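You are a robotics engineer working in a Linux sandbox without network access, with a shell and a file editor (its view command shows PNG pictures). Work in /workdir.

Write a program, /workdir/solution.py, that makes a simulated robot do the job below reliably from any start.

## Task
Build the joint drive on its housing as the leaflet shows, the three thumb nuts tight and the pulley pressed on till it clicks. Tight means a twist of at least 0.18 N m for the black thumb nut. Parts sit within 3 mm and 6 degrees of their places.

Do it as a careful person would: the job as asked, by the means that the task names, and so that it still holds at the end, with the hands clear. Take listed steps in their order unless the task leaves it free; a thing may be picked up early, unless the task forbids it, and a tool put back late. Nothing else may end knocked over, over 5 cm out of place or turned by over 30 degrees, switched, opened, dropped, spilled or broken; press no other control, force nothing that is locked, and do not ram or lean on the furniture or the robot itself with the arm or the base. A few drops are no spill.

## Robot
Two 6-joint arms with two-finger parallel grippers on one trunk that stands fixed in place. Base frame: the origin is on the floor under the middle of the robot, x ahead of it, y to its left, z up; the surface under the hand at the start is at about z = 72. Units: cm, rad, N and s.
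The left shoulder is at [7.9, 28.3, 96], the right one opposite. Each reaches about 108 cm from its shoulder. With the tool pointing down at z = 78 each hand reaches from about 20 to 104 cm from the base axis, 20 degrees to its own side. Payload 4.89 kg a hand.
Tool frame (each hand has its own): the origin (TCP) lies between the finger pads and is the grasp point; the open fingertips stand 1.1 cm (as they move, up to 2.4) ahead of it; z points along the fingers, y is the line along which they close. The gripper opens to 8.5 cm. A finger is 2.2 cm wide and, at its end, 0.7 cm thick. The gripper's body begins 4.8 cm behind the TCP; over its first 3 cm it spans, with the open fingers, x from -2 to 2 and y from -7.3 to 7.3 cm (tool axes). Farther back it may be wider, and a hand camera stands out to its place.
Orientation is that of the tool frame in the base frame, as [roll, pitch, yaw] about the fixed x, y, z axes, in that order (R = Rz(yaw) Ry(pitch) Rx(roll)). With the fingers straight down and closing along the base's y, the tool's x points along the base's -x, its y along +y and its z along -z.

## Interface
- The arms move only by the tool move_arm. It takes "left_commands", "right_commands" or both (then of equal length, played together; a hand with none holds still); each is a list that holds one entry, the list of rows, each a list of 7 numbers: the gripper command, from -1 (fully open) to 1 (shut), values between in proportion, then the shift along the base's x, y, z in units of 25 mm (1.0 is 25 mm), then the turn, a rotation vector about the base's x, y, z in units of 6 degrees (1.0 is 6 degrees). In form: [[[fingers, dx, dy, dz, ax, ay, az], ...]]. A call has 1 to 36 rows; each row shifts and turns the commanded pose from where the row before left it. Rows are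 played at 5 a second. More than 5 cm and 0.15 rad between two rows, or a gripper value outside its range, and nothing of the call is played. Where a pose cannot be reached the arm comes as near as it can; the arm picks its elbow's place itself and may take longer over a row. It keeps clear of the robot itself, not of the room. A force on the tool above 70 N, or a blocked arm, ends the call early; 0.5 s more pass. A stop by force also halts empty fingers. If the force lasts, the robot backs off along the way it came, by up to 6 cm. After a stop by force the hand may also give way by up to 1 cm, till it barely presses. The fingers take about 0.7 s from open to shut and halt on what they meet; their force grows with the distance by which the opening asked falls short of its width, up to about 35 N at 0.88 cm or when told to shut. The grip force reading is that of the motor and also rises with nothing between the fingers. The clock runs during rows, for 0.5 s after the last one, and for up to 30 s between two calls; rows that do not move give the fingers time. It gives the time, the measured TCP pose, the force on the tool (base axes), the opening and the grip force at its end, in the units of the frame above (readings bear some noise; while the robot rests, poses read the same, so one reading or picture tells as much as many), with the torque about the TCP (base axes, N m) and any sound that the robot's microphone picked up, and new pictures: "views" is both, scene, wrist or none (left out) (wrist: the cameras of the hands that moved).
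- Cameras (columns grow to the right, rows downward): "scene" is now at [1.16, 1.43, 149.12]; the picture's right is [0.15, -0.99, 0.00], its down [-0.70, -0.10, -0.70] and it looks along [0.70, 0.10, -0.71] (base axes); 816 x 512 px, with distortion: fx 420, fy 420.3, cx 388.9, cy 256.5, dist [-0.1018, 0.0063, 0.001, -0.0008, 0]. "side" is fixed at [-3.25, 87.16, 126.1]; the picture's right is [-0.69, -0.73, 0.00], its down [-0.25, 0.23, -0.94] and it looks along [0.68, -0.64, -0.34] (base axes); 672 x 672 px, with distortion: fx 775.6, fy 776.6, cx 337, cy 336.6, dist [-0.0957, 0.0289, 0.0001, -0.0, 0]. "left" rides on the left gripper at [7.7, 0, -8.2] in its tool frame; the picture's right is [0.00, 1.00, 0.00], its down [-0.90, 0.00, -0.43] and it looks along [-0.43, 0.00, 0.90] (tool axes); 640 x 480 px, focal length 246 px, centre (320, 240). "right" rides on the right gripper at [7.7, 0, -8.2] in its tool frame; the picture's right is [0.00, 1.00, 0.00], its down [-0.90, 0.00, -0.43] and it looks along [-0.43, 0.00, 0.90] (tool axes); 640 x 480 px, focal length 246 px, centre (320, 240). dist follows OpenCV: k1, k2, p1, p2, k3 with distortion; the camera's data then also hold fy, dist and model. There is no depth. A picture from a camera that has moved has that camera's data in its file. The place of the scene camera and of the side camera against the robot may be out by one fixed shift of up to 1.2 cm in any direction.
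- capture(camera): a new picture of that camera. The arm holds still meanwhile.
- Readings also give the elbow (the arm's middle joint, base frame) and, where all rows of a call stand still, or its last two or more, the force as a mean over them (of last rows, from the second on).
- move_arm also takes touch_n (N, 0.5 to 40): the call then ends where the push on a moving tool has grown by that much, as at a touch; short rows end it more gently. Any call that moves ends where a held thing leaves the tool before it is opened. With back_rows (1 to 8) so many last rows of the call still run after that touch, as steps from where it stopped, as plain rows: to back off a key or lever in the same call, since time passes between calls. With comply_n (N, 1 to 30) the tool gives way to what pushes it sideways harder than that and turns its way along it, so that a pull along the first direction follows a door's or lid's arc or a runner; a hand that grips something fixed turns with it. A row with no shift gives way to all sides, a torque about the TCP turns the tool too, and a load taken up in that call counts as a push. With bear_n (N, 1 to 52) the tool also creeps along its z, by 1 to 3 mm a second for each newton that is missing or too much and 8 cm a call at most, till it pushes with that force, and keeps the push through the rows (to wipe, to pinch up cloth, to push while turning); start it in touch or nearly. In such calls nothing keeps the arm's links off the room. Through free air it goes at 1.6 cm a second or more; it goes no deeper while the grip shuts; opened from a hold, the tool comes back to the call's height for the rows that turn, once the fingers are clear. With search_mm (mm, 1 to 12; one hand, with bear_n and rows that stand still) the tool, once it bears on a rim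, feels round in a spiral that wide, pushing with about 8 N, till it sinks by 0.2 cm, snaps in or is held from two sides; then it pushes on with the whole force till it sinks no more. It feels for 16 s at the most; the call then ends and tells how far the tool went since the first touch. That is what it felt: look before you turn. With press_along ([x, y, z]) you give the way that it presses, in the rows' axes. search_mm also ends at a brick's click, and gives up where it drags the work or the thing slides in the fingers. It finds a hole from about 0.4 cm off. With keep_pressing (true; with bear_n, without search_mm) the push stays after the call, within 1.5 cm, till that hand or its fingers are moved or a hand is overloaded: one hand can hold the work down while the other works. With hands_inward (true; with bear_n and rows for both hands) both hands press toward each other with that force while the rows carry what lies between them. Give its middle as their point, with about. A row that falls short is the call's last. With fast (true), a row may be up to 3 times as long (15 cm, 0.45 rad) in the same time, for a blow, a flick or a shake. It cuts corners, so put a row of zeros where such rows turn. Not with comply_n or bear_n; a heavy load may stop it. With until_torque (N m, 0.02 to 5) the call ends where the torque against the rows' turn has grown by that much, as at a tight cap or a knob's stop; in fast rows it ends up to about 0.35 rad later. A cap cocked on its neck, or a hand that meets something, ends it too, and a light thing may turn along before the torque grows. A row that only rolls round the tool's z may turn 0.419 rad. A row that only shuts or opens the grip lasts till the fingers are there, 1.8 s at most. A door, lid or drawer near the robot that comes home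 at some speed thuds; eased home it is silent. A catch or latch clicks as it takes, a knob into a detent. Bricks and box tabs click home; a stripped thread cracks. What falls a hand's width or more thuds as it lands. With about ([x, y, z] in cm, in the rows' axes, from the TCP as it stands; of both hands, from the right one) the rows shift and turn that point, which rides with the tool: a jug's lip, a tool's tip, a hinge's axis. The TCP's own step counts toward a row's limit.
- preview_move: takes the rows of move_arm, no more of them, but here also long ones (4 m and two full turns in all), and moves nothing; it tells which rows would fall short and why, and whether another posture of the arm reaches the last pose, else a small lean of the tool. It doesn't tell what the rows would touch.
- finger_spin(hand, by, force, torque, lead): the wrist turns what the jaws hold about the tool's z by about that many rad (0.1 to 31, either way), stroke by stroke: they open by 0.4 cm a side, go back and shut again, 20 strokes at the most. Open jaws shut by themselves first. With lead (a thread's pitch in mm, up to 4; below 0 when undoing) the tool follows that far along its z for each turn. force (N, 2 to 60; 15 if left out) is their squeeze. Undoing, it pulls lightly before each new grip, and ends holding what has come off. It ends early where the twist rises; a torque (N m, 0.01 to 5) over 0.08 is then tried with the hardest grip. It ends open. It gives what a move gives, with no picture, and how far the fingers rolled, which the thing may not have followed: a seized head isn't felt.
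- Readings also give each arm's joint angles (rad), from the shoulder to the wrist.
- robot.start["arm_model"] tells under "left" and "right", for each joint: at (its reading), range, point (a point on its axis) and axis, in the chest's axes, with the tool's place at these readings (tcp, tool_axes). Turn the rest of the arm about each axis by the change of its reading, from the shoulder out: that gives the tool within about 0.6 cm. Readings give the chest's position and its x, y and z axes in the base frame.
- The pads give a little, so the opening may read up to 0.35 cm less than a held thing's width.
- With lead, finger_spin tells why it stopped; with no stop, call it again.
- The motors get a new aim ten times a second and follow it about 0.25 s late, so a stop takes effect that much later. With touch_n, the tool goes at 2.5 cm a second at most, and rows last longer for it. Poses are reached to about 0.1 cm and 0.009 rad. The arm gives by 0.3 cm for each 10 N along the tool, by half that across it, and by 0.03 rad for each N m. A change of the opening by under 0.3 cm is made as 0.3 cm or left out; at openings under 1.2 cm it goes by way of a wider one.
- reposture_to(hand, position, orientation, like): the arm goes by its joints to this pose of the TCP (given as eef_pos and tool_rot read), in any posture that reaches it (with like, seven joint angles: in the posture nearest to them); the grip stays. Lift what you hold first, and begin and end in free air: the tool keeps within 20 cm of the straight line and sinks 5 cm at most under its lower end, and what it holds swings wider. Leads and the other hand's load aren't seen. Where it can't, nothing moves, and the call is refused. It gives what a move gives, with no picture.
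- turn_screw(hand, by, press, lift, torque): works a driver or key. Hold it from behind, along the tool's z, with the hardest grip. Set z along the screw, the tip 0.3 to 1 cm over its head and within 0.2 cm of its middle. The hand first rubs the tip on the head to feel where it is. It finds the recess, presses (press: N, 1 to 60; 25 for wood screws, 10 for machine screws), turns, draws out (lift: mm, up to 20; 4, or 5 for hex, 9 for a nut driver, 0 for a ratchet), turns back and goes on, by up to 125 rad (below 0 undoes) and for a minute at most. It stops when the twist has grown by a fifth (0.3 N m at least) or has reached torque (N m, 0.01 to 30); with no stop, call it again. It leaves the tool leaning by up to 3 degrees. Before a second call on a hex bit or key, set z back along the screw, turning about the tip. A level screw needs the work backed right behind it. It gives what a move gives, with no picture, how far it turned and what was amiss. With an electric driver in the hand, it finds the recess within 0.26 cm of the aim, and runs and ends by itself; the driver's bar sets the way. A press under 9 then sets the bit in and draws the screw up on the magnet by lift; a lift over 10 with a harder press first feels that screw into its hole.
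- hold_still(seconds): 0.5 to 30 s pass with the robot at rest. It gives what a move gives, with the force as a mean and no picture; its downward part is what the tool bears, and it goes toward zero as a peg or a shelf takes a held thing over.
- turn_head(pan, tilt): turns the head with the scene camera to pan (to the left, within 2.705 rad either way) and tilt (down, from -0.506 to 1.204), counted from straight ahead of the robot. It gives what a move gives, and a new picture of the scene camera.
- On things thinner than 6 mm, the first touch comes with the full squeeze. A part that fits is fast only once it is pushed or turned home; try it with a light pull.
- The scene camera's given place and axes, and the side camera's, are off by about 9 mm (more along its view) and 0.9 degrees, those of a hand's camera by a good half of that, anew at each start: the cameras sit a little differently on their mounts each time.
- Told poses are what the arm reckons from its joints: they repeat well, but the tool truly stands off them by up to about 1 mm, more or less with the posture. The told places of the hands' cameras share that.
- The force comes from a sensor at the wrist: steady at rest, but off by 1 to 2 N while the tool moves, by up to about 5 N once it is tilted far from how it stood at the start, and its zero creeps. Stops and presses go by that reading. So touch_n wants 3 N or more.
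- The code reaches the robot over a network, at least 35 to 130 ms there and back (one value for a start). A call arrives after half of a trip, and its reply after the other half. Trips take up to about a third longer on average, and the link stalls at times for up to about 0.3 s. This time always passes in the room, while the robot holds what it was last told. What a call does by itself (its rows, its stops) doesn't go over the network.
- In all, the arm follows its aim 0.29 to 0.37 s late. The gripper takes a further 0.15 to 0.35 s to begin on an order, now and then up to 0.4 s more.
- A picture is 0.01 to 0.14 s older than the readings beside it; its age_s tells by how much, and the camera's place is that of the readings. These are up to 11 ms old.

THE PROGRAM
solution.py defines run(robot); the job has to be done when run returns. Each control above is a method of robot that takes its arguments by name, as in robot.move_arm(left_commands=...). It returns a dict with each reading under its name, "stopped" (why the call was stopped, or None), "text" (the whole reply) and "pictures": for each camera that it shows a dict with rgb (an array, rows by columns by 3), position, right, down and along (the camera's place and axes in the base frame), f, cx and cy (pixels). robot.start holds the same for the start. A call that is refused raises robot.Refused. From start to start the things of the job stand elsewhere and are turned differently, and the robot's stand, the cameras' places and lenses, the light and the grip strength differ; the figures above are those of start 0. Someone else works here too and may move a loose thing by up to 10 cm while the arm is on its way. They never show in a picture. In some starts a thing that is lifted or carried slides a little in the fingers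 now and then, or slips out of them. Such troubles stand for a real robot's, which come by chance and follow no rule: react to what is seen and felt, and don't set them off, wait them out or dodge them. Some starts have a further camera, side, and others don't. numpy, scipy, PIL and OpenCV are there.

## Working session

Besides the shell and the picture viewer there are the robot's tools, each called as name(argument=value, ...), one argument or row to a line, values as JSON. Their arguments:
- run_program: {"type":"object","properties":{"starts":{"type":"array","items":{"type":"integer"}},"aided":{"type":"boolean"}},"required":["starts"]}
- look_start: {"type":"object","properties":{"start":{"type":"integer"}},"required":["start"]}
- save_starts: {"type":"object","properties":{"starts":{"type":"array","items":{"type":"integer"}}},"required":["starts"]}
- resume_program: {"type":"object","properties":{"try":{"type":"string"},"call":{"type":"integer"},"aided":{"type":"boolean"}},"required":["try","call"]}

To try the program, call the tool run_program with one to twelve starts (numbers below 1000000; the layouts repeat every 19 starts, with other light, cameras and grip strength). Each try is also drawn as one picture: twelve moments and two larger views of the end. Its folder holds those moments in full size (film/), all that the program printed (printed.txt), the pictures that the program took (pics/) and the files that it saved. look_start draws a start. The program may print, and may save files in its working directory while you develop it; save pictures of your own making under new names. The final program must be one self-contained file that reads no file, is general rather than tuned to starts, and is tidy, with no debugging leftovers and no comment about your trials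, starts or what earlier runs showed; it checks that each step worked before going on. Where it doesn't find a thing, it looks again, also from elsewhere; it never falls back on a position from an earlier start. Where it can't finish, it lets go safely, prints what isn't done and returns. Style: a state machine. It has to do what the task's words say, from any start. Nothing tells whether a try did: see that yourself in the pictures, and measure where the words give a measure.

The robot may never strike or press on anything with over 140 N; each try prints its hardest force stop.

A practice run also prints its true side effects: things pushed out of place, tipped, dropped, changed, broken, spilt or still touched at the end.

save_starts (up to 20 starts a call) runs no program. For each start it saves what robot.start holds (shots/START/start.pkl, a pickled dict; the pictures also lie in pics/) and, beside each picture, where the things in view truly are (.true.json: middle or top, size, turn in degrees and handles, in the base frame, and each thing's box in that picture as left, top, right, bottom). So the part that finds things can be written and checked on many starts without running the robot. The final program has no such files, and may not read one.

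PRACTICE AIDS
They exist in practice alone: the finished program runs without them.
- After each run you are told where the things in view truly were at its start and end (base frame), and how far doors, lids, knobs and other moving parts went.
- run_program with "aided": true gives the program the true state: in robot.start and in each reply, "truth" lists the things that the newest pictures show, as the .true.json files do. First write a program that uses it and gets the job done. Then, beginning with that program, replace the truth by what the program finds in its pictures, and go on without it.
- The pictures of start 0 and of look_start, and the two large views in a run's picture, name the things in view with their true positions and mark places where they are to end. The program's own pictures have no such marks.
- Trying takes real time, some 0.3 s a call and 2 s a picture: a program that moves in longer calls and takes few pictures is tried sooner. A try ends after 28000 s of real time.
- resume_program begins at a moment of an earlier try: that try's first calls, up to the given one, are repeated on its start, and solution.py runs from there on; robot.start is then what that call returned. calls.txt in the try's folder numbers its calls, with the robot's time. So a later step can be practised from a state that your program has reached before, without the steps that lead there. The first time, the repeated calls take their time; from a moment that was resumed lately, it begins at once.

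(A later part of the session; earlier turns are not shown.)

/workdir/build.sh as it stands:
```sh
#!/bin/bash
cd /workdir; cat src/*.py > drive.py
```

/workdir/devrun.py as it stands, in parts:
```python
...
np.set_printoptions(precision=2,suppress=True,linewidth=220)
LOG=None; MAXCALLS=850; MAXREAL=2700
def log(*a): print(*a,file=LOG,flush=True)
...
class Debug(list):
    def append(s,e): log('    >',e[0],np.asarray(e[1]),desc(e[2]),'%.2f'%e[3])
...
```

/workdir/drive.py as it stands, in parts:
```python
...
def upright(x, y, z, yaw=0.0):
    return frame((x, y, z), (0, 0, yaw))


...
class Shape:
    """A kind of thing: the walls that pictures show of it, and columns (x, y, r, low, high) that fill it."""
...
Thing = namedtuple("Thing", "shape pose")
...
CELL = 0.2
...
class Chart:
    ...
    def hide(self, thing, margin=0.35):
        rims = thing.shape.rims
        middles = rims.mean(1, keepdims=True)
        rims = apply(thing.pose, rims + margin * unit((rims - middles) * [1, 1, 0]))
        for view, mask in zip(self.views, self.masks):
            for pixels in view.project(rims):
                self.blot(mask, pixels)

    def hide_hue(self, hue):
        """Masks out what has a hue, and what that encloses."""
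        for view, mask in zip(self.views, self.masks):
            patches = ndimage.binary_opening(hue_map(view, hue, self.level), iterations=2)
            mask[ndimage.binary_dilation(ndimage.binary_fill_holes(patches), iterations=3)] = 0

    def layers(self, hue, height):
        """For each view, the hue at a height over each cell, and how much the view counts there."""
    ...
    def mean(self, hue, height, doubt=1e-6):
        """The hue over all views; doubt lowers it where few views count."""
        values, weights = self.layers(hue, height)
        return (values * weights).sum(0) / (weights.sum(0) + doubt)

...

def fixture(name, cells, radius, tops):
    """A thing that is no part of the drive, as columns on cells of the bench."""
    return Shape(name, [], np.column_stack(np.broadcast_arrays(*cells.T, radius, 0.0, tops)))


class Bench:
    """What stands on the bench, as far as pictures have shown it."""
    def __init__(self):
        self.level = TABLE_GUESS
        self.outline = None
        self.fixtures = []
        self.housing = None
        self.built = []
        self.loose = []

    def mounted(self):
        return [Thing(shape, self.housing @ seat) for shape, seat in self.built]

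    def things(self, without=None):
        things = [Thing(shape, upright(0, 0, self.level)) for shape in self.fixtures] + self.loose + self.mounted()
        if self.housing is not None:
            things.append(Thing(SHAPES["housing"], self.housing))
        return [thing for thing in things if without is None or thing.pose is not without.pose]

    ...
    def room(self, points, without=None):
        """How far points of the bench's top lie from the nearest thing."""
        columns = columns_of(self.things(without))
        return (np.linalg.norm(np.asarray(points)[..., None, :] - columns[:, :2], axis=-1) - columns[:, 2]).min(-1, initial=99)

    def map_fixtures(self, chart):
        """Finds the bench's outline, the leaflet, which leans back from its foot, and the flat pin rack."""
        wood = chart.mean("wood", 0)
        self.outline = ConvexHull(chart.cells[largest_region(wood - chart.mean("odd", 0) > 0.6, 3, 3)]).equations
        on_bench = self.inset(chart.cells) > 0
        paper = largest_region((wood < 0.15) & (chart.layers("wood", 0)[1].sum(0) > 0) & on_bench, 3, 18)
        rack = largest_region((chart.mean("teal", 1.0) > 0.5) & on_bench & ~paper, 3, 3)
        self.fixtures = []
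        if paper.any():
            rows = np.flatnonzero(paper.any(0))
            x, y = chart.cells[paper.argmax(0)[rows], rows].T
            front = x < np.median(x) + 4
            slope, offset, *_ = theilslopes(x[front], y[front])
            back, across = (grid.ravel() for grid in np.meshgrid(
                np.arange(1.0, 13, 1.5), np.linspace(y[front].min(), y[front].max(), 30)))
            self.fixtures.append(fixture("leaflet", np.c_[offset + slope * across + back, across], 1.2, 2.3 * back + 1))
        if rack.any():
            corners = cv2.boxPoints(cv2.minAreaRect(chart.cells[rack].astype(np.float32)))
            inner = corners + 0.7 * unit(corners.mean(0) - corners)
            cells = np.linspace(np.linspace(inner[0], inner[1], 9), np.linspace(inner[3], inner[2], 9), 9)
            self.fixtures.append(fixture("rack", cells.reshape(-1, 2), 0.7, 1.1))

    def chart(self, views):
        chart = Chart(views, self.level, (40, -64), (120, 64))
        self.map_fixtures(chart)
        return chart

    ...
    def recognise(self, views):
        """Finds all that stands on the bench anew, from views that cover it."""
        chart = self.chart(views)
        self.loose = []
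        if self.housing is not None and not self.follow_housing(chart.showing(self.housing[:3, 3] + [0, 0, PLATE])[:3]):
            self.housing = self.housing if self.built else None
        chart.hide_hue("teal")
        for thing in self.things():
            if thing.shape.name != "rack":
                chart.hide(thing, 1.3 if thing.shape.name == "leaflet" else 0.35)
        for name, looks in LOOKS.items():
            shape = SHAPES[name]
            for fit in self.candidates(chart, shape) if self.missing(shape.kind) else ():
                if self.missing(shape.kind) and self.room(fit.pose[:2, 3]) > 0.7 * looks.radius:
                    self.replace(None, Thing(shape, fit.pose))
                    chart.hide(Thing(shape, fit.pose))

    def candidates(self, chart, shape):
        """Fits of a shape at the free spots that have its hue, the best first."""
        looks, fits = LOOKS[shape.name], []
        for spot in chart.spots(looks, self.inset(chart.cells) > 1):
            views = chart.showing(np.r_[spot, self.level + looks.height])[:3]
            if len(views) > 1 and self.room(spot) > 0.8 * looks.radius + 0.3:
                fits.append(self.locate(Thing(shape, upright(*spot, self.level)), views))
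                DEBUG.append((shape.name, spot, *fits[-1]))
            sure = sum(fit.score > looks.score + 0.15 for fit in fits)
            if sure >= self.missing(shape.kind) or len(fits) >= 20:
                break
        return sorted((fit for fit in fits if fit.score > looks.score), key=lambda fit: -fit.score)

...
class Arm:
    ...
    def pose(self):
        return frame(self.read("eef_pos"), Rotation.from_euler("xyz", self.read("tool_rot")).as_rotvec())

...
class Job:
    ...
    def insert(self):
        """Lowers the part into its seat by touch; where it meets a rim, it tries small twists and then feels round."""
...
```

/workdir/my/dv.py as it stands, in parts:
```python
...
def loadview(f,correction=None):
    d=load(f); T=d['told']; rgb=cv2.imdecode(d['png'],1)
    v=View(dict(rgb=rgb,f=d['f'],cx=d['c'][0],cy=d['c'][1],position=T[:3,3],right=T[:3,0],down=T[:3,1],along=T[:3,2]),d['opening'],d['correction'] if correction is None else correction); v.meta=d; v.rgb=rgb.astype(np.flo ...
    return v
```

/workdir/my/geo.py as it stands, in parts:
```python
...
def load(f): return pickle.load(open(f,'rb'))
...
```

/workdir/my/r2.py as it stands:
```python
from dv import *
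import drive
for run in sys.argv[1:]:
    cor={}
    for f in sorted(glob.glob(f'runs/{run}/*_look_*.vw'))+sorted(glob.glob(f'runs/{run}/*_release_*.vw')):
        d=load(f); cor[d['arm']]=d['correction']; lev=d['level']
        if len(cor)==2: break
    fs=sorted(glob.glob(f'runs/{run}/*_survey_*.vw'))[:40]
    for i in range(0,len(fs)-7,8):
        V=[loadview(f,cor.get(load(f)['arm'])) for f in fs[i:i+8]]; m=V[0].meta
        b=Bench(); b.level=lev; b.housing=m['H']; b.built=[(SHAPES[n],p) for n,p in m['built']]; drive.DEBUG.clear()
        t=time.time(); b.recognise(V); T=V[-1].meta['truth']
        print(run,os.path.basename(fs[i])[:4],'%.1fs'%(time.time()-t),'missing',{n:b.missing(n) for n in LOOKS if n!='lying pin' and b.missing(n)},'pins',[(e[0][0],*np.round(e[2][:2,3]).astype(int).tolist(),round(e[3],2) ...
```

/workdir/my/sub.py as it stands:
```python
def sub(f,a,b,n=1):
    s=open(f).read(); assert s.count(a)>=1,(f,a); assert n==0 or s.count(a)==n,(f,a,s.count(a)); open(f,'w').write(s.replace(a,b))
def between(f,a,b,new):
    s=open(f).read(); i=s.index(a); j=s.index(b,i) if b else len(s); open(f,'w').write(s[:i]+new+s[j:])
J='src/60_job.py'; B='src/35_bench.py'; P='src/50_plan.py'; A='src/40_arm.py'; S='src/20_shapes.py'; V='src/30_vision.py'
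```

View /workdir/my/r1.png

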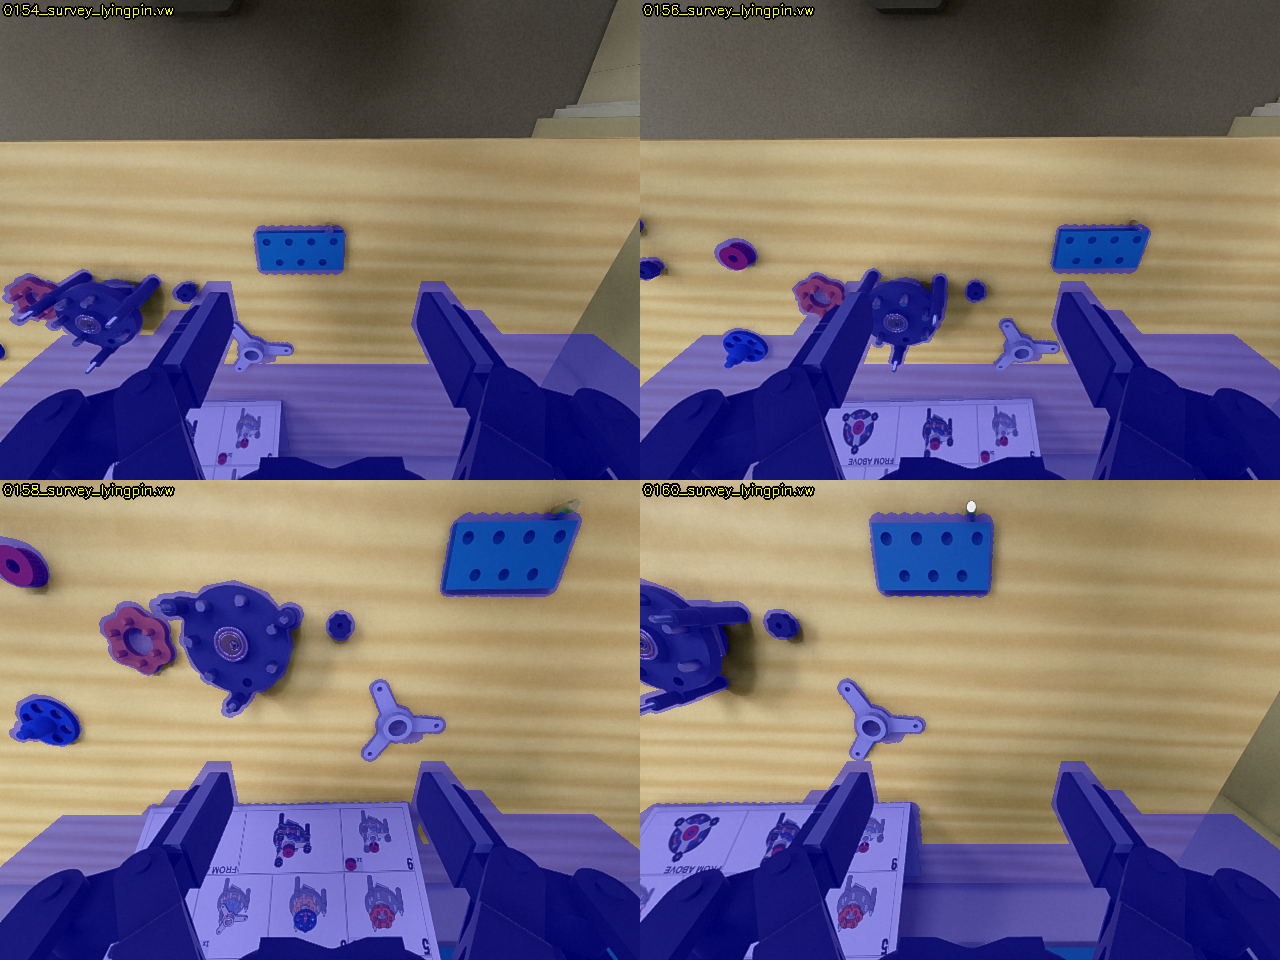

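```bash
cd /workdir; cat > my/r3.py <<'E'
from dv import *
import drive
run='021_start13'; cor={}
for f in sorted(glob.glob(f'runs/{run}/*_look_*.vw')):
    d=load(f); cor[d['arm']]=d['correction']; lev=d['level']
fs=sorted(glob.glob(f'runs/{run}/*_survey_*.vw'))[:40]
ims=[]
for i in range(0,len(fs)-7,8):
    V=[loadview(f,cor.get(load(f)['arm'])) for f in fs[i:i+8]]; m=V[0].meta
    b=Bench(); b.level=lev; ch=b.chart(V); ch.hide_hue('teal')
    p=np.array([65.7,38.8]); ij=tuple(np.round((p-[40,-64])/CELL).astype(int))
    vals,w=ch.layers('odd',2.3); h=ch.mean('odd',2.3,.3)
    print(i,'room %.2f'%b.room(p),vals[:4,ij[0],ij[1]],w[:4,ij[0],ij[1]],'%.2f'%h[ij])
    ims.append(cv2.resize((h[ij[0]-30:ij[0]+30,ij[1]-30:ij[1]+30]*255).astype(np.uint8),None,fx=4,fy=4,interpolation=0))
print([t for t in load('my/layouts.pkl')[13] if 'holder' in t['name']])
cv2.imwrite('my/r1.png',np.hstack(ims))
E
python3 my/r3.py; grep -h "left the tool" -B3 runs/0{05,06,07,08,09,10,11,12,13,14,15,16,17,18}_start16/printed.txt 2>/dev/null | cut -c1-220 | head -24
```

```text
0 room 0.32 [1. 1. 0. 0.] [0.935 0.549 0.    0.   ] 0.83
8 room 0.52 [1. 1. 1. 1.] [0.951 0.19  0.718 1.155] 0.91
16 room 0.32 [0. 0. 0. 0.] [0. 0. 0. 0.] 0.83
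24 room 0.52 [1. 1. 1. 1.] [0.562 0.535 0.637 0.82 ] 0.89
32 room 0.32 [0. 0. 0. 0.] [0. 0. 0. 0.] 0.83
[]
in hand expected [0.048 0.    2.542]
  #37 t55.0 move_a r n3  [67.23, 3.19, 77.65] yaw -89.8 F [0.1, -0.6, -1.1] T [0.08, -0.01, -0.01] w 3.11 42.6 
held bearing [ 0.048 -0.022  2.542] 3.672514681099794e-17 0.9375 80
  #39 t57.1 move_a r n18  [71.66, 1.8, 87.13] yaw -57.0 F [-0.3, 0.4, 0.2] T [-0.04, -0.07, 0.01] w 0.0 31.3 heard: thud | stopped in row 8 (right hand): the held thing left the tool; the commanded pose is now the measur
--
in hand expected [0.247 0.    3.846]
  #141 t210.6 move_a r n3  [66.14, -1.59, 78.89] yaw 0.0 F [0.4, -0.5, -0.8] T [0.07, 0.04, 0.01] w 1.01 42.6 
held pin [0.291 0.004 3.846] 2.16179492975896e-18 0.5883784294128418 63
  #143 t212.1 move_a r n6  [70.03, -1.29, 87.07] yaw -5.6 F [0.1, -0.6, -0.6] T [0.09, 0.0, -0.01] w 0.0 35.0 stopped in row 4 (right hand): the held thing left the tool; the commanded pose is now the measured one
```

View /workdir/my/r1.png

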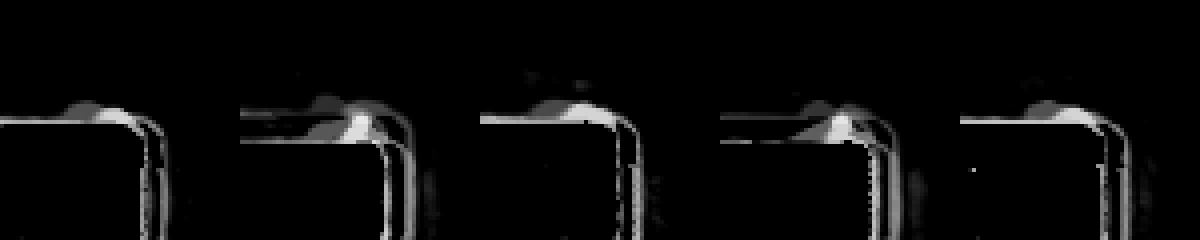

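```bash
cd /workdir; python3 - <<'E'
import sys; sys.path.insert(0,'my')
from sub import *
sub(B,'''def fixture(name, cells, radius, tops):
    """A thing that is no part of the drive, as columns on cells of the bench."""
    return Shape(name, [], np.column_stack(np.broadcast_arrays(*cells.T, radius, 0.0, tops)))''','''def fixture(level, cells, radius, tops):
    """A thing that is no part of the drive, as columns on cells of the bench."""
    return Thing(Shape("fixture", [], np.column_stack(np.broadcast_arrays(*cells.T, radius, 0.0, tops))), upright(0, 0, level))''')
sub(B,'''        self.outline = None
        self.fixtures = []
''','''        self.outline = None
        self.leaflet = None
        self.rack = None
''')
sub(B,'things = [Thing(shape, upright(0, 0, self.level)) for shape in self.fixtures] + self.loose + self.mounted()','things = [thing for thing in (self.leaflet, self.rack) if thing] + self.loose + self.mounted()')
sub(B,'        self.fixtures = []\n','        self.leaflet = self.rack = None\n')
sub(B,'self.fixtures.append(fixture("leaflet", np.c_[offset + slope * across + back, across], 1.2, 2.3 * back + 1))','self.leaflet = fixture(self.level, np.c_[offset + slope * across + back, across], 1.2, 2.3 * back + 1)')
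sub(B,'self.fixtures.append(fixture("rack", cells.reshape(-1, 2), 0.7, 1.1))','self.rack = fixture(self.level, cells.reshape(-1, 2), 0.7, 1.1)')
sub(B,'''        for thing in self.things():
            if thing.shape.name != "rack":
                chart.hide(thing, 1.3 if thing.shape.name == "leaflet" else 0.35)''','''        for thing in self.things(self.rack):
            chart.hide(thing, 1.3 if thing is self.leaflet else 0.35)''')
sub(B,'self.room(fit.pose[:2, 3]) > 0.7 * looks.radius:','self.room(fit.pose[:2, 3], self.rack) > 0.9 * looks.radius:')
sub(B,'self.room(spot) > 0.8 * looks.radius + 0.3','self.room(spot, self.rack) > 0.8 * looks.radius + 0.5')
sub(B,'ndimage.binary_fill_holes(patches), iterations=3)','ndimage.binary_fill_holes(patches), iterations=4)')
sub('devrun.py','MAXREAL=2700','MAXREAL=3900')
E
./build.sh; python3 my/r2.py 021_start13 021_start6 021_start16 021_start8 020_start11 | cut -c1-250
```

```text
021_start13 0002 3.6s missing {} pins [('p', 91, 38, 0.92), ('p', 65, 12, 0.74), ('p', 61, 9, 0.61), ('p', 63, 20, 0.76), ('p', 68, 19, 0.73), ('p', 87, 9, 0.7), ('p', 66, 39, 0.8)]
021_start13 0154 2.3s missing {} pins [('p', 66, 39, 0.81)]
021_start13 0171 3.2s missing {} pins [('p', 83, 9, 0.33), ('p', 66, 39, 0.59), ('p', 66, 39, 0.68)]
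021_start13 0190 2.1s missing {} pins [('p', 66, 39, 0.86)]
021_start13 0207 2.1s missing {} pins [('p', 66, 39, 0.79)]
021_start6 0002 3.6s missing {} pins [('p', 61, -4, 0.95), ('p', 62, 21, 0.87), ('p', 87, 11, 0.87), ('p', 83, 6, 0.38), ('p', 74, 34, 0.95), ('p', 77, 5, 1.0), ('p', 74, 8, 0.9), ('p', 84, -23, 0.35), ('p', 88, -13, 0.0), ('p', 97, 10, 0.2), ('p', 9
021_start6 0153 2.2s missing {} pins [('p', 83, 5, 0.98)]
021_start16 0002 3.3s missing {} pins [('p', 60, 7, 0.87), ('p', 78, 18, 0.73), ('p', 79, -15, 0.79), ('p', 71, -5, 0.78), ('p', 94, 8, 0.92), ('p', 72, 10, 0.87), ('p', 66, -2, 0.75)]
021_start16 0197 2.0s missing {} pins []
021_start8 0002 3.2s missing {} pins [('p', 82, 30, 0.81), ('p', 85, 19, 0.94), ('p', 90, 17, 0.89), ('p', 78, 14, 0.95), ('p', 94, 32, 0.83), ('p', 95, 21, 0.95), ('p', 75, 17, 0.88)]
020_start11 0002 3.5s missing {} pins [('p', 83, 42, 0.83), ('p', 59, 25, 0.86), ('p', 69, 43, 1.0), ('p', 60, 13, 0.86), ('p', 81, 8, 0.92), ('p', 53, 29, 0.95), ('p', 77, 16, 0.3), ('p', 70, 30, 0.95)]
020_start11 0071 2.3s missing {} pins [('p', 83, 42, 0.89), ('p', 60, 13, 0.83), ('p', 53, 29, 0.88), ('p', 59, 25, 0.93), ('p', 69, 43, 0.98), ('p', 81, 8, 0.9), ('p', 70, 30, 0.89)]
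020_start11 0490 1.5s missing {} pins []
020_start11 0512 2.0s missing {} pins []
020_start11 0532 1.5s missing {} pins []
```

run_program(
  starts=[38,39,40,41,42,43,45,47],
  aided=true,
)

```text
start 38: the program ran to its end; ended at 889 s after 437 calls; force stops 0; side effects: none; picture: runs/022_start38/film.png
truly, at the start (base frame, cm): drive housing middle [80.3, 8.4, 76.6], turned 123.0 degrees; brass cam middle [93.2, 16.6, 72.5], turned 74.0 degrees; ball bearing middle [70.6, -30.3, 72.5], turned -66.0 degrees; orange lobed disc middle [80.4, -9.9, 73.1], turned 87.0 degrees; steel pin middle [97.7, 10.6, 73.2], turned 93.0 degrees; steel pin middle [68.6, 18.7, 73.2], turned 86.0 degrees; steel pin middle [63.3, 7.7, 73.2], turned -54.0 degrees; steel pin middle [69.6, 36.2, 73.2], turned 62.0 degrees; steel pin middle [67.8, 40.1, 73.2], turned -109.0 degrees; steel pin middle [89.6, 20.0, 73.2], turned 152.0 degrees; steel pin middle [93.5, 13.3, 73.2], turned 73.0 degrees; blue output flange middle [94.7, -20.3, 74.1], turned 49.0 degrees; white cover middle [92.3, 33.0, 72.9], turned -118.0 degrees; black thumb nut middle [92.0, 6.8, 73.0], turned -7.0 degrees; black thumb nut middle [76.6, -17.1, 73.0], turned 0.0 degrees; black thumb nut middle [71.8, -4.7, 73.0], turned -33.0 degrees
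truly, at the end (base frame, cm): drive housing middle [80.2, 8.5, 76.6], turned 122.0 degrees; brass cam middle [80.7, 9.2, 78.0], turned 123.0 degrees; ball bearing middle [80.7, 9.2, 78.0], turned -36.0 degrees; orange lobed disc middle [80.7, 9.1, 78.6], turned 62.0 degrees; steel pin middle [78.0, 6.1, 77.9], turned 116.0 degrees; steel pin middle [84.2, 6.8, 77.9], turned 81.0 degrees; steel pin middle [76.9, 9.4, 77.9], turned -53.0 degrees; steel pin middle [84.6, 10.2, 77.9], turned 54.0 degrees; steel pin middle [78.8, 12.3, 77.9], turned -131.0 degrees; steel pin middle [82.2, 12.6, 77.9], turned 119.0 degrees; steel pin middle [81.3, 4.9, 77.9], turned 68.0 degrees; blue output flange middle [80.9, 8.9, 80.6], turned 62.0 degrees; white cover middle [82.1, 8.3, 80.6], turned -118.0 degrees; black thumb nut middle [85.8, 6.2, 81.4], turned -75.0 degrees; black thumb nut middle [80.7, 14.6, 81.4], turned -30.0 degrees; black thumb nut middle [76.0, 5.9, 81.4], turned -70.0 degrees
t 889.3 real 2706 calls 437 | nut tightened to 0.37 N m | nut tightened to 0.32 N m | nut tightened to 0.35 N m | the joint drive is built

start 39: the program ran to its end; ended at 903 s after 425 calls; force stops 0; side effects: none; picture: runs/022_start39/film.png
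truly, at the start (base frame, cm): drive housing middle [76.9, -1.6, 76.6], turned 38.0 degrees; brass cam middle [83.3, -34.8, 72.5], turned -82.0 degrees; ball bearing middle [86.8, -26.1, 72.5], turned -133.0 degrees; orange lobed disc middle [68.1, -24.7, 73.1], turned -106.0 degrees; steel pin middle [57.3, -14.4, 73.2], turned 21.0 degrees; steel pin middle [90.4, 5.1, 73.2], turned 107.0 degrees; steel pin middle [88.7, -7.8, 73.2], turned 138.0 degrees; steel pin middle [73.5, -12.4, 73.2], turned -82.0 degrees; steel pin middle [64.6, -7.1, 73.2], turned 102.0 degrees; steel pin middle [72.2, 20.2, 73.2], turned 92.0 degrees; steel pin middle [71.9, -17.9, 73.2], turned -143.0 degrees; blue output flange middle [63.6, -37.2, 74.1], turned 178.0 degrees; white cover middle [84.5, 21.8, 72.9], turned 29.0 degrees; black thumb nut middle [55.2, -30.7, 73.0], turned -104.0 degrees; black thumb nut middle [59.3, -44.1, 73.0], turned 80.0 degrees; black thumb nut middle [88.9, -20.1, 73.0], turned -12.0 degrees
truly, at the end (base frame, cm): drive housing middle [76.8, -1.6, 76.6], turned 35.0 degrees; brass cam middle [77.5, -2.0, 78.0], turned 35.0 degrees; ball bearing middle [77.5, -2.0, 78.0], turned -124.0 degrees; orange lobed disc middle [77.5, -2.1, 78.6], turned -85.0 degrees; steel pin middle [80.5, 0.1, 77.9], turned -10.0 degrees; steel pin middle [75.3, -5.7, 77.9], turned 29.0 degrees; steel pin middle [77.5, 1.7, 77.9], turned 133.0 degrees; steel pin middle [73.3, -2.9, 77.9], turned -90.0 degrees; steel pin middle [81.1, -3.4, 77.9], turned 148.0 degrees; steel pin middle [74.3, 0.4, 77.9], turned 24.0 degrees; steel pin middle [78.8, -5.9, 77.9], turned -148.0 degrees; blue output flange middle [77.3, -2.2, 80.6], turned -145.0 degrees; white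 cover middle [76.5, -1.1, 80.6], turned 35.0 degrees; black thumb nut middle [82.9, -1.7, 81.4], turned -129.0 degrees; black thumb nut middle [74.0, 2.4, 81.4], turned 97.0 degrees; black thumb nut middle [74.9, -7.4, 81.4], turned -34.0 degrees
t 903.4 real 2897 calls 425 | setback: something near the bearing has moved | nut tightened to 0.30 N m | nut tightened to 0.39 N m | nut tightened to 0.32 N m | the joint drive is built

start 40: the program ran to its end; ended at 1067 s after 555 calls; force stops 0; side effects: none; picture: runs/022_start40/film.png
truly, at the start (base frame, cm): drive housing middle [74.6, -10.5, 76.6], turned 94.0 degrees; brass cam middle [68.1, -38.0, 72.5], turned -112.0 degrees; ball bearing middle [64.8, 4.4, 72.5], turned -78.0 degrees; orange lobed disc middle [89.6, 3.6, 73.1], turned -44.0 degrees; steel pin middle [76.5, 7.6, 73.2], turned -86.0 degrees; steel pin middle [76.8, 33.1, 73.2], turned 7.0 degrees; steel pin middle [58.3, -3.0, 73.2], turned 135.0 degrees; steel pin middle [82.1, 8.1, 73.2], turned -136.0 degrees; steel pin middle [71.6, 30.3, 73.2], turned -126.0 degrees; steel pin middle [74.8, 11.1, 73.2], turned 127.0 degrees; steel pin middle [79.9, 3.9, 73.2], turned -27.0 degrees; blue output flange middle [90.1, -30.4, 74.1], turned 60.0 degrees; white cover middle [84.6, 24.9, 72.9], turned 85.0 degrees; black thumb nut middle [69.9, -21.6, 73.0], turned 142.0 degrees; black thumb nut middle [84.6, -21.4, 73.0], turned 118.0 degrees; black thumb nut middle [59.4, -20.4, 73.0], turned -24.0 degrees
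truly, at the end (base frame, cm): drive housing middle [74.8, -10.5, 76.6], turned 86.0 degrees; brass cam middle [75.6, -10.3, 78.0], turned 83.0 degrees; ball bearing middle [75.6, -10.3, 78.0], turned -96.0 degrees; orange lobed disc middle [75.6, -10.3, 78.6], turned -94.0 degrees; steel pin middle [72.6, -7.9, 77.9], turned -76.0 degrees; steel pin middle [71.6, -11.2, 77.9], turned -21.0 degrees; steel pin middle [79.4, -11.7, 77.9], turned 116.0 degrees; steel pin middle [75.8, -6.6, 77.9], turned -173.0 degrees; steel pin middle [78.8, -8.3, 77.9], turned 165.0 degrees; steel pin middle [77.0, -14.3, 77.9], turned -117.0 degrees; steel pin middle [73.6, -14.0, 77.9], turned -48.0 degrees; blue output flange middle [75.5, -10.6, 80.6], turned 86.0 degrees; white cover middle [74.1, -10.5, 80.6], turned 86.0 degrees; black thumb nut middle [78.7, -5.8, 81.4], turned 97.0 degrees; black thumb nut middle [69.8, -10.2, 81.4], turned 92.0 degrees; black thumb nut middle [78.0, -15.7, 81.4], turned -59.0 degrees
t 1066.8 real 3079 calls 555 | setback: the pin slipped out of the fingers | setback: no pin was found that can be taken | setback: no pin was found that can be taken | setback: the disc isn't between the fingers | setback: the cover didn't go in | nut tightened to 0.27 N m | nut tightened to 0.33 N m | nut tightened to 0.27 N m | the joint drive is built

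start 41: the program ran to its end; ended at 939 s after 479 calls; force stops 0; side effects: none; picture: runs/022_start41/film.png
truly, at the start (base frame, cm): drive housing middle [70.1, -7.2, 76.6], turned 85.0 degrees; brass cam middle [99.5, -24.9, 72.5], turned 46.0 degrees; ball bearing middle [90.5, -21.1, 72.5], turned -32.0 degrees; orange lobed disc middle [80.4, -27.5, 73.1], turned 158.0 degrees; steel pin middle [64.5, 22.0, 73.2], turned -23.0 degrees; steel pin middle [93.2, 29.5, 73.2], turned -156.0 degrees; steel pin middle [81.5, 25.3, 73.2], turned -160.0 degrees; steel pin middle [81.3, 5.3, 73.2], turned -64.0 degrees; steel pin middle [88.4, -6.7, 73.2], turned -133.0 degrees; steel pin middle [71.1, 5.3, 73.2], turned -144.0 degrees; steel pin middle [64.4, 15.9, 73.2], turned 75.0 degrees; blue output flange middle [105.3, -37.5, 74.1], turned -59.0 degrees; white cover middle [92.7, 15.8, 72.9], turned -22.0 degrees; black thumb nut middle [96.6, -19.2, 73.0], turned 69.0 degrees; black thumb nut middle [92.2, -2.1, 73.0], turned 34.0 degrees; black thumb nut middle [70.3, -19.0, 73.0], turned 123.0 degrees
truly, at the end (base frame, cm): drive housing middle [70.2, -7.1, 76.6], turned 85.0 degrees; brass cam middle [71.0, -6.9, 78.0], turned 85.0 degrees; ball bearing middle [71.0, -6.9, 78.0], turned -12.0 degrees; orange lobed disc middle [71.0, -7.0, 78.6], turned -155.0 degrees; steel pin middle [67.0, -7.8, 77.9], turned -99.0 degrees; steel pin middle [72.3, -11.0, 77.9], turned 147.0 degrees; steel pin middle [74.3, -5.0, 77.9], turned -50.0 degrees; steel pin middle [68.1, -4.5, 77.9], turned -48.0 degrees; steel pin middle [74.7, -8.5, 77.9], turned -127.0 degrees; steel pin middle [68.9, -10.6, 77.9], turned -154.0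 degrees; steel pin middle [71.3, -3.3, 77.9], turned 65.0 degrees; blue output flange middle [70.9, -7.2, 80.6], turned -96.0 degrees; white cover middle [71.7, -6.1, 80.6], turned -36.0 degrees; black thumb nut middle [73.3, -12.4, 81.4], turned 43.0 degrees; black thumb nut middle [74.2, -2.6, 81.4], turned 19.0 degrees; black thumb nut middle [65.2, -6.7, 81.4], turned 54.0 degrees
t 939.0 real 2665 calls 479 | nut tightened to 0.34 N m | nut tightened to 0.32 N m | nut tightened to 0.35 N m | setback: the pulley isn't between the fingers | setback: this hand can't seat the pulley | not seen in place at the end: nut, nut, nut

start 42: the program ran to its end; ended at 914 s after 447 calls; force stops 0; side effects: none; picture: runs/022_start42/film.png
truly, at the start (base frame, cm): drive housing middle [81.7, 5.5, 76.6], turned -88.0 degrees; brass cam middle [78.5, 15.5, 72.5], turned -52.0 degrees; ball bearing middle [68.5, 23.8, 72.5], turned -5.0 degrees; orange lobed disc middle [94.0, -17.9, 73.1], turned 141.0 degrees; steel pin middle [70.3, 16.1, 73.2], turned 164.0 degrees; steel pin middle [73.9, 16.6, 73.2], turned 64.0 degrees; steel pin middle [96.8, 25.0, 73.2], turned 118.0 degrees; steel pin middle [63.7, 5.9, 73.2], turned -4.0 degrees; steel pin middle [74.1, 19.4, 73.2], turned -71.0 degrees; steel pin middle [65.8, 31.0, 73.2], turned -33.0 degrees; steel pin middle [66.5, 19.3, 73.2], turned 93.0 degrees; blue output flange middle [77.9, -9.5, 74.1], turned 20.0 degrees; white cover middle [86.3, 45.8, 72.9], turned 2.0 degrees; black thumb nut middle [84.0, 17.9, 73.0], turned -79.0 degrees; black thumb nut middle [97.1, -5.7, 73.0], turned -7.0 degrees; black thumb nut middle [91.5, 21.9, 73.0], turned -146.0 degrees
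truly, at the end (base frame, cm): drive housing middle [81.7, 5.5, 76.6], turned -90.0 degrees; brass cam middle [81.0, 5.2, 78.0], turned -88.0 degrees; ball bearing middle [81.0, 5.2, 78.0], turned -17.0 degrees; orange lobed disc middle [81.0, 5.2, 78.6], turned 89.0 degrees; steel pin middle [81.0, 1.5, 77.9], turned 179.0 degrees; steel pin middle [77.1, 6.3, 77.9], turned 66.0 degrees; steel pin middle [79.2, 9.1, 77.9], turned 52.0 degrees; steel pin middle [84.9, 6.4, 77.9], turned -15.0 degrees; steel pin middle [84.1, 3.0, 77.9], turned -7.0 degrees; steel pin middle [77.8, 3.0, 77.9], turned 82.0 degrees; steel pin middle [82.7, 9.1, 77.9], turned 94.0 degrees; blue output flange middle [81.0, 5.5, 80.6], turned 32.0 degrees; white cover middle [80.2, 6.7, 80.6], turned 30.0 degrees; black thumb nut middle [78.1, 0.5, 81.4], turned -123.0 degrees; black thumb nut middle [86.7, 5.5, 81.4], turned -27.0 degrees; black thumb nut middle [78.1, 10.4, 81.4], turned 158.0 degrees
t 914.2 real 2350 calls 447 | setback: this hand can't seat the bearing | nut tightened to 0.35 N m | nut tightened to 0.37 N m | nut tightened to 0.33 N m | the joint drive is built

start 43: the program ran to its end; ended at 819 s after 406 calls; force stops 0; side effects: none; picture: runs/022_start43/film.png
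truly, at the start (base frame, cm): drive housing middle [74.9, 10.0, 76.6], turned -90.0 degrees; brass cam middle [54.3, -18.4, 72.5], turned 40.0 degrees; ball bearing middle [81.3, -2.2, 72.5], turned 94.0 degrees; orange lobed disc middle [90.3, 17.0, 73.1], turned 114.0 degrees; steel pin middle [67.8, 43.7, 73.2], turned 86.0 degrees; steel pin middle [87.8, 25.1, 73.2], turned 92.0 degrees; steel pin middle [76.2, 0.0, 73.2], turned -139.0 degrees; steel pin middle [65.3, 15.8, 73.2], turned 172.0 degrees; steel pin middle [73.6, 26.3, 73.2], turned -117.0 degrees; steel pin middle [70.0, 18.6, 73.2], turned 36.0 degrees; steel pin middle [79.0, 26.5, 73.2], turned 71.0 degrees; blue output flange middle [84.9, -19.0, 74.1], turned 47.0 degrees; white cover middle [80.5, 36.4, 72.9], turned -74.0 degrees; black thumb nut middle [64.5, -3.3, 73.0], turned -82.0 degrees; black thumb nut middle [89.2, 6.3, 73.0], turned 83.0 degrees; black thumb nut middle [73.7, -32.8, 73.0], turned -26.0 degrees
truly, at the end (base frame, cm): drive housing middle [74.9, 10.0, 76.6], turned -91.0 degrees; brass cam middle [74.1, 9.7, 78.0], turned -91.0 degrees; ball bearing middle [74.1, 9.7, 78.0], turned 107.0 degrees; orange lobed disc middle [74.1, 9.7, 78.6], turned 150.0 degrees; steel pin middle [74.1, 6.0, 77.9], turned 70.0 degrees; steel pin middle [72.4, 13.6, 77.9], turned 39.0 degrees; steel pin middle [78.0, 10.9, 77.9], turned -126.0 degrees; steel pin middle [71.0, 7.6, 77.9], turned 122.0 degrees; steel pin middle [75.9, 13.6, 77.9], turned -127.0 degrees; steel pin middle [77.2, 7.5, 77.9], turned 68.0 degrees; steel pin middle [70.2, 10.9, 77.9], turned 58.0 degrees; blue output flange middle [74.1, 10.1, 80.6], turned 90.0 degrees; white cover middle [75.5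, 10.0, 80.6], turned -91.0 degrees; black thumb nut middle [71.3, 15.0, 81.4], turned -112.0 degrees; black thumb nut middle [79.8, 10.0, 81.4], turned 65.0 degrees; black thumb nut middle [71.2, 5.1, 81.4], turned -40.0 degrees
t 819.1 real 2682 calls 406 | nut tightened to 0.32 N m | nut tightened to 0.39 N m | nut tightened to 0.34 N m | the joint drive is built

start 45: the program ran to its end; ended at 852 s after 427 calls; force stops 0; side effects: none; picture: runs/022_start45/film.png
truly, at the start (base frame, cm): drive housing middle [76.7, 4.3, 76.6], turned -84.0 degrees; brass cam middle [65.5, -9.7, 72.5], turned -137.0 degrees; ball bearing middle [67.7, -15.3, 72.5], turned -14.0 degrees; orange lobed disc middle [87.5, -29.5, 73.1], turned -134.0 degrees; steel pin middle [75.2, 42.7, 73.2], turned -69.0 degrees; steel pin middle [61.7, 20.7, 73.2], turned 140.0 degrees; steel pin middle [64.0, 12.3, 73.2], turned 147.0 degrees; steel pin middle [61.8, -13.3, 73.2], turned 38.0 degrees; steel pin middle [70.5, 14.2, 73.2], turned 145.0 degrees; steel pin middle [73.8, 14.4, 73.2], turned -170.0 degrees; steel pin middle [75.1, -12.3, 73.2], turned 35.0 degrees; blue output flange middle [62.3, 0.8, 74.1], turned 70.0 degrees; white cover middle [84.3, 31.8, 72.9], turned 167.0 degrees; black thumb nut middle [86.4, 4.0, 73.0], turned 4.0 degrees; black thumb nut middle [95.6, -16.2, 73.0], turned 143.0 degrees; black thumb nut middle [90.6, 18.6, 73.0], turned -179.0 degrees
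truly, at the end (base frame, cm): drive housing middle [76.8, 4.2, 76.6], turned -85.0 degrees; brass cam middle [76.1, 3.9, 78.0], turned -85.0 degrees; ball bearing middle [76.0, 3.9, 78.0], turned 21.0 degrees; orange lobed disc middle [76.1, 3.9, 78.6], turned -86.0 degrees; steel pin middle [79.3, 1.9, 77.9], turned -104.0 degrees; steel pin middle [73.1, 1.4, 77.9], turned 94.0 degrees; steel pin middle [76.4, 0.2, 77.9], turned 166.0 degrees; steel pin middle [79.8, 5.4, 77.9], turned 61.0 degrees; steel pin middle [77.4, 7.9, 77.9], turned 154.0 degrees; steel pin middle [72.1, 4.7, 77.9], turned 125.0 degrees; steel pin middle [74.0, 7.6, 77.9], turned 32.0 degrees; blue output flange middle [76.0, 4.2, 80.6], turned 94.0 degrees; white cover middle [75.4, 2.9, 80.6], turned 155.0 degrees; black thumb nut middle [73.6, -1.0, 81.4], turned 100.0 degrees; black thumb nut middle [72.8, 8.8, 81.4], turned 109.0 degrees; black thumb nut middle [81.7, 4.6, 81.4], turned 154.0 degrees
t 851.5 real 2662 calls 427 | nut tightened to 0.32 N m | nut tightened to 0.36 N m | nut tightened to 0.33 N m | the joint drive is built

start 47: the program ran to its end; ended at 909 s after 434 calls; force stops 0; side effects: none; picture: runs/022_start47/film.png
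truly, at the start (base frame, cm): drive housing middle [76.1, 7.8, 76.6], turned -46.0 degrees; brass cam middle [68.8, -5.6, 72.5], turned -166.0 degrees; ball bearing middle [82.6, -23.6, 72.5], turned 144.0 degrees; orange lobed disc middle [93.9, -5.4, 73.1], turned -128.0 degrees; steel pin middle [72.9, 21.0, 73.2], turned 56.0 degrees; steel pin middle [59.8, 5.3, 73.2], turned 62.0 degrees; steel pin middle [62.1, 12.8, 73.2], turned 57.0 degrees; steel pin middle [59.4, 21.6, 73.2], turned 120.0 degrees; steel pin middle [64.6, 6.1, 73.2], turned 157.0 degrees; steel pin middle [88.2, 11.5, 73.2], turned -20.0 degrees; steel pin middle [98.0, 4.6, 73.2], turned 81.0 degrees; blue output flange middle [77.4, -14.9, 74.1], turned -88.0 degrees; white cover middle [87.6, 25.1, 72.9], turned 97.0 degrees; black thumb nut middle [74.1, -24.5, 73.0], turned -63.0 degrees; black thumb nut middle [80.8, -5.2, 73.0], turned -176.0 degrees; black thumb nut middle [63.0, -16.7, 73.0], turned 41.0 degrees
truly, at the end (base frame, cm): drive housing middle [76.4, 7.7, 76.6], turned -49.0 degrees; brass cam middle [76.0, 6.9, 78.0], turned -48.0 degrees; ball bearing middle [76.0, 6.9, 78.0], turned -175.0 degrees; orange lobed disc middle [76.0, 6.9, 78.6], turned -169.0 degrees; steel pin middle [72.2, 8.7, 77.9], turned 46.0 degrees; steel pin middle [72.3, 5.3, 77.9], turned 60.0 degrees; steel pin middle [79.8, 7.4, 77.9], turned 55.0 degrees; steel pin middle [78.5, 4.2, 77.9], turned 162.0 degrees; steel pin middle [74.7, 11.0, 77.9], turned 156.0 degrees; steel pin middle [75.1, 3.2, 77.9], turned -28.0 degrees; steel pin middle [78.1, 10.4, 77.9], turned 112.0 degrees; blue output flange middle [75.8, 7.2, 80.6], turned -49.0 degrees; white cover middle [74.5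, 7.5, 80.6], turned 71.0 degrees; black thumb nut middle [76.9, 1.6, 81.4], turned -82.0 degrees; black thumb nut middle [70.4, 9.0, 81.4], turned 152.0 degrees; black thumb nut middle [80.1, 10.9, 81.4], turned 15.0 degrees
t 908.9 real 2801 calls 434 | nut tightened to 0.35 N m | nut tightened to 0.31 N m | nut tightened to 0.34 N m | the joint drive is built
```

```bash
cd /workdir; cp drive.py my/drive_022.py; for s in 38 39 40 41 42 43 45 47; do echo "--- $s"; grep "> insert\|> search" runs/022_start$s/log.txt | awk '{print $2=="search"?"S":"", $3,$4,$NF}' | tr '\n' ';' | sed 's/\[0\.\]//g; s/  / /g; s/ pin / /g'; echo; grep -A3 "== press" runs/022_start$s/log.txt | grep -v "==" | cut -c1-170; python3 - <<E
import pickle,glob
d=pickle.load(open(sorted(glob.glob('runs/022_start$s/*finish*.vw'))[-1],'rb'))
print([(t['name'][-6:],t['centre'],t['foot_top_z'],t['tilt']) for t in d['truth'] if t['name'] in('red pulley','blue output flange')])
E
done
```

```text
--- 38
 cam 0.06; bearing -0.07; -0.05; 0.05; 0.06; 0.09; 0.06; 0.03; 0.05; disc 0.05; flange -0.05; cover 0.02; nut 0.07; nut -0.01; nut 0.02; pulley 0.29;
  #431 t877.8 l n10 {'bear_n': 28} [80.86, 8.84, 83.94] yaw -20.1 F [-8.0, 2.8, 28.2] T -0.01 w 3.47 heard: snap
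    > press [28] 0.00 0.00 9.50 y-141.4 0.06
[('flange', [80.9, 8.9, 80.6], [78.5, 82.7], 0)]
--- 39
 cam -0.12; bearing -0.08; -0.07; -0.05; -0.07; -0.07; -0.04; 0.07; 0.09; disc 0.03; flange -0.02; cover 0.01; nut -0.08; nut -0.11; nut -0.05; pulley 0.18;
  #419 t890.9 r n10 {'bear_n': 28} [77.32, -2.17, 84.04] yaw 22.3 F [-5.0, -3.8, 26.9] T 0.0 w 3.56 heard: snap
    > press [28] 0.00 0.00 9.50 y-12.9 -0.01
[('flange', [77.3, -2.2, 80.6], [78.5, 82.7], 0)]
--- 40
 cam 0.88; cam [6.] 0.86; cam [-6.] -0.13; bearing -0.12; -0.09; -0.14; -0.12; -0.10; 0.83; 0.04; 0.11; 0.08; disc -0.09; flange -0.09; cover 1.33; cover [1.5] 1.32; cover [-1.5] 1.31; cover 1.32;S cover [0] 0.89; cover 1.26; cover [1.5] 1.08; cover [-1.5] 1.23; cover 1.15;S cover [0] -0.21; nut 0.02; nut -0.11; nut -0.12; pulley 0.15;
  #549 t1055.2 r n10 {'bear_n': 28} [75.6, -10.53, 84.05] yaw 9.4 F [-5.1, -2.7, 28.9] T -0.02 w 3.43 heard: snap
    > press [28] 0.00 0.00 9.50 y-77.1 -0.12
[('flange', [75.5, -10.6, 80.6], [78.5, 82.7], 0)]
--- 41
 cam -0.09; bearing -0.07; -0.07; -0.08; -0.03; -0.02; -0.07; 0.01; 0.05; disc -0.04; flange -0.02; cover -0.00; nut 0.03; nut 0.01; nut -0.13; pulley 0.25;
  #473 t926.5 l n10 {'bear_n': 28} [70.86, -7.26, 84.03] yaw -30.8 F [-3.5, 4.1, 26.5] T 0.02 w 3.44 heard: snap
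    > press [28] 0.00 0.00 9.50 y-115.7 0.04
[('flange', [70.9, -7.2, 80.6], [78.5, 82.7], 0)]
--- 42
 cam -0.02; bearing 0.00; 0.05; 0.02; 0.04; 0.01; 0.04; 0.07; 0.03; disc -0.00; flange 0.03; cover 0.05; nut -0.42; nut -0.00; nut 0.00; pulley 0.22;
  #441 t902.9 r n10 {'bear_n': 28} [80.97, 5.48, 83.94] yaw 26.0 F [-5.5, -3.9, 28.2] T 0.02 w 3.49 heard: snap
    > press [28] 0.00 0.00 9.50 y115.7 0.00
[('flange', [81.0, 5.5, 80.6], [78.5, 82.7], 0)]
--- 43
 cam 0.09; bearing -0.00; 0.11; 0.06; 0.08; 0.09; 0.07; 0.09; 0.08; disc 0.06; flange 0.66; flange [4.] -0.02; cover 0.03; nut 0.03; nut 0.05; nut -0.08; pulley 0.25;
  #400 t807.4 r n10 {'bear_n': 28} [74.13, 10.16, 84.11] yaw 25.8 F [-2.5, -3.1, 29.2] T 0.02 w 3.44 heard: snap
    > press [28] 0.00 0.00 9.50 y115.7 0.06
[('flange', [74.1, 10.1, 80.6], [78.5, 82.7], 0)]
--- 45
 cam 0.07; bearing 0.03; 0.07; -0.00; 0.07; 0.03; 0.01; 0.07; 0.05; disc -0.07; flange -0.05; cover -0.01; nut 0.01; nut -0.04; nut -0.06; pulley 0.20;
  #421 t839.5 r n10 {'bear_n': 28} [76.08, 4.14, 83.95] yaw 18.0 F [-7.4, -1.0, 26.8] T 0.0 w 3.43 heard: snap
    > press [28] 0.00 0.00 9.50 y102.9 -0.05
[('flange', [76.0, 4.2, 80.6], [78.5, 82.7], 0)]
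--- 47
 cam 0.01; bearing -0.01; -0.06; -0.06; -0.03; 0.02; -0.00; -0.00; 0.02; disc 0.01; flange 0.05; cover -0.01; nut 0.04; nut -0.01; nut -0.10; pulley 0.19;
  #428 t895.8 r n10 {'bear_n': 28} [75.88, 7.08, 84.02] yaw 16.2 F [-8.2, -4.0, 27.6] T 0.04 w 3.48 heard: snap
    > press [28] 0.00 0.00 9.50 y64.3 0.02
[('flange', [75.8, 7.2, 80.6], [78.5, 82.7], 0)]
```

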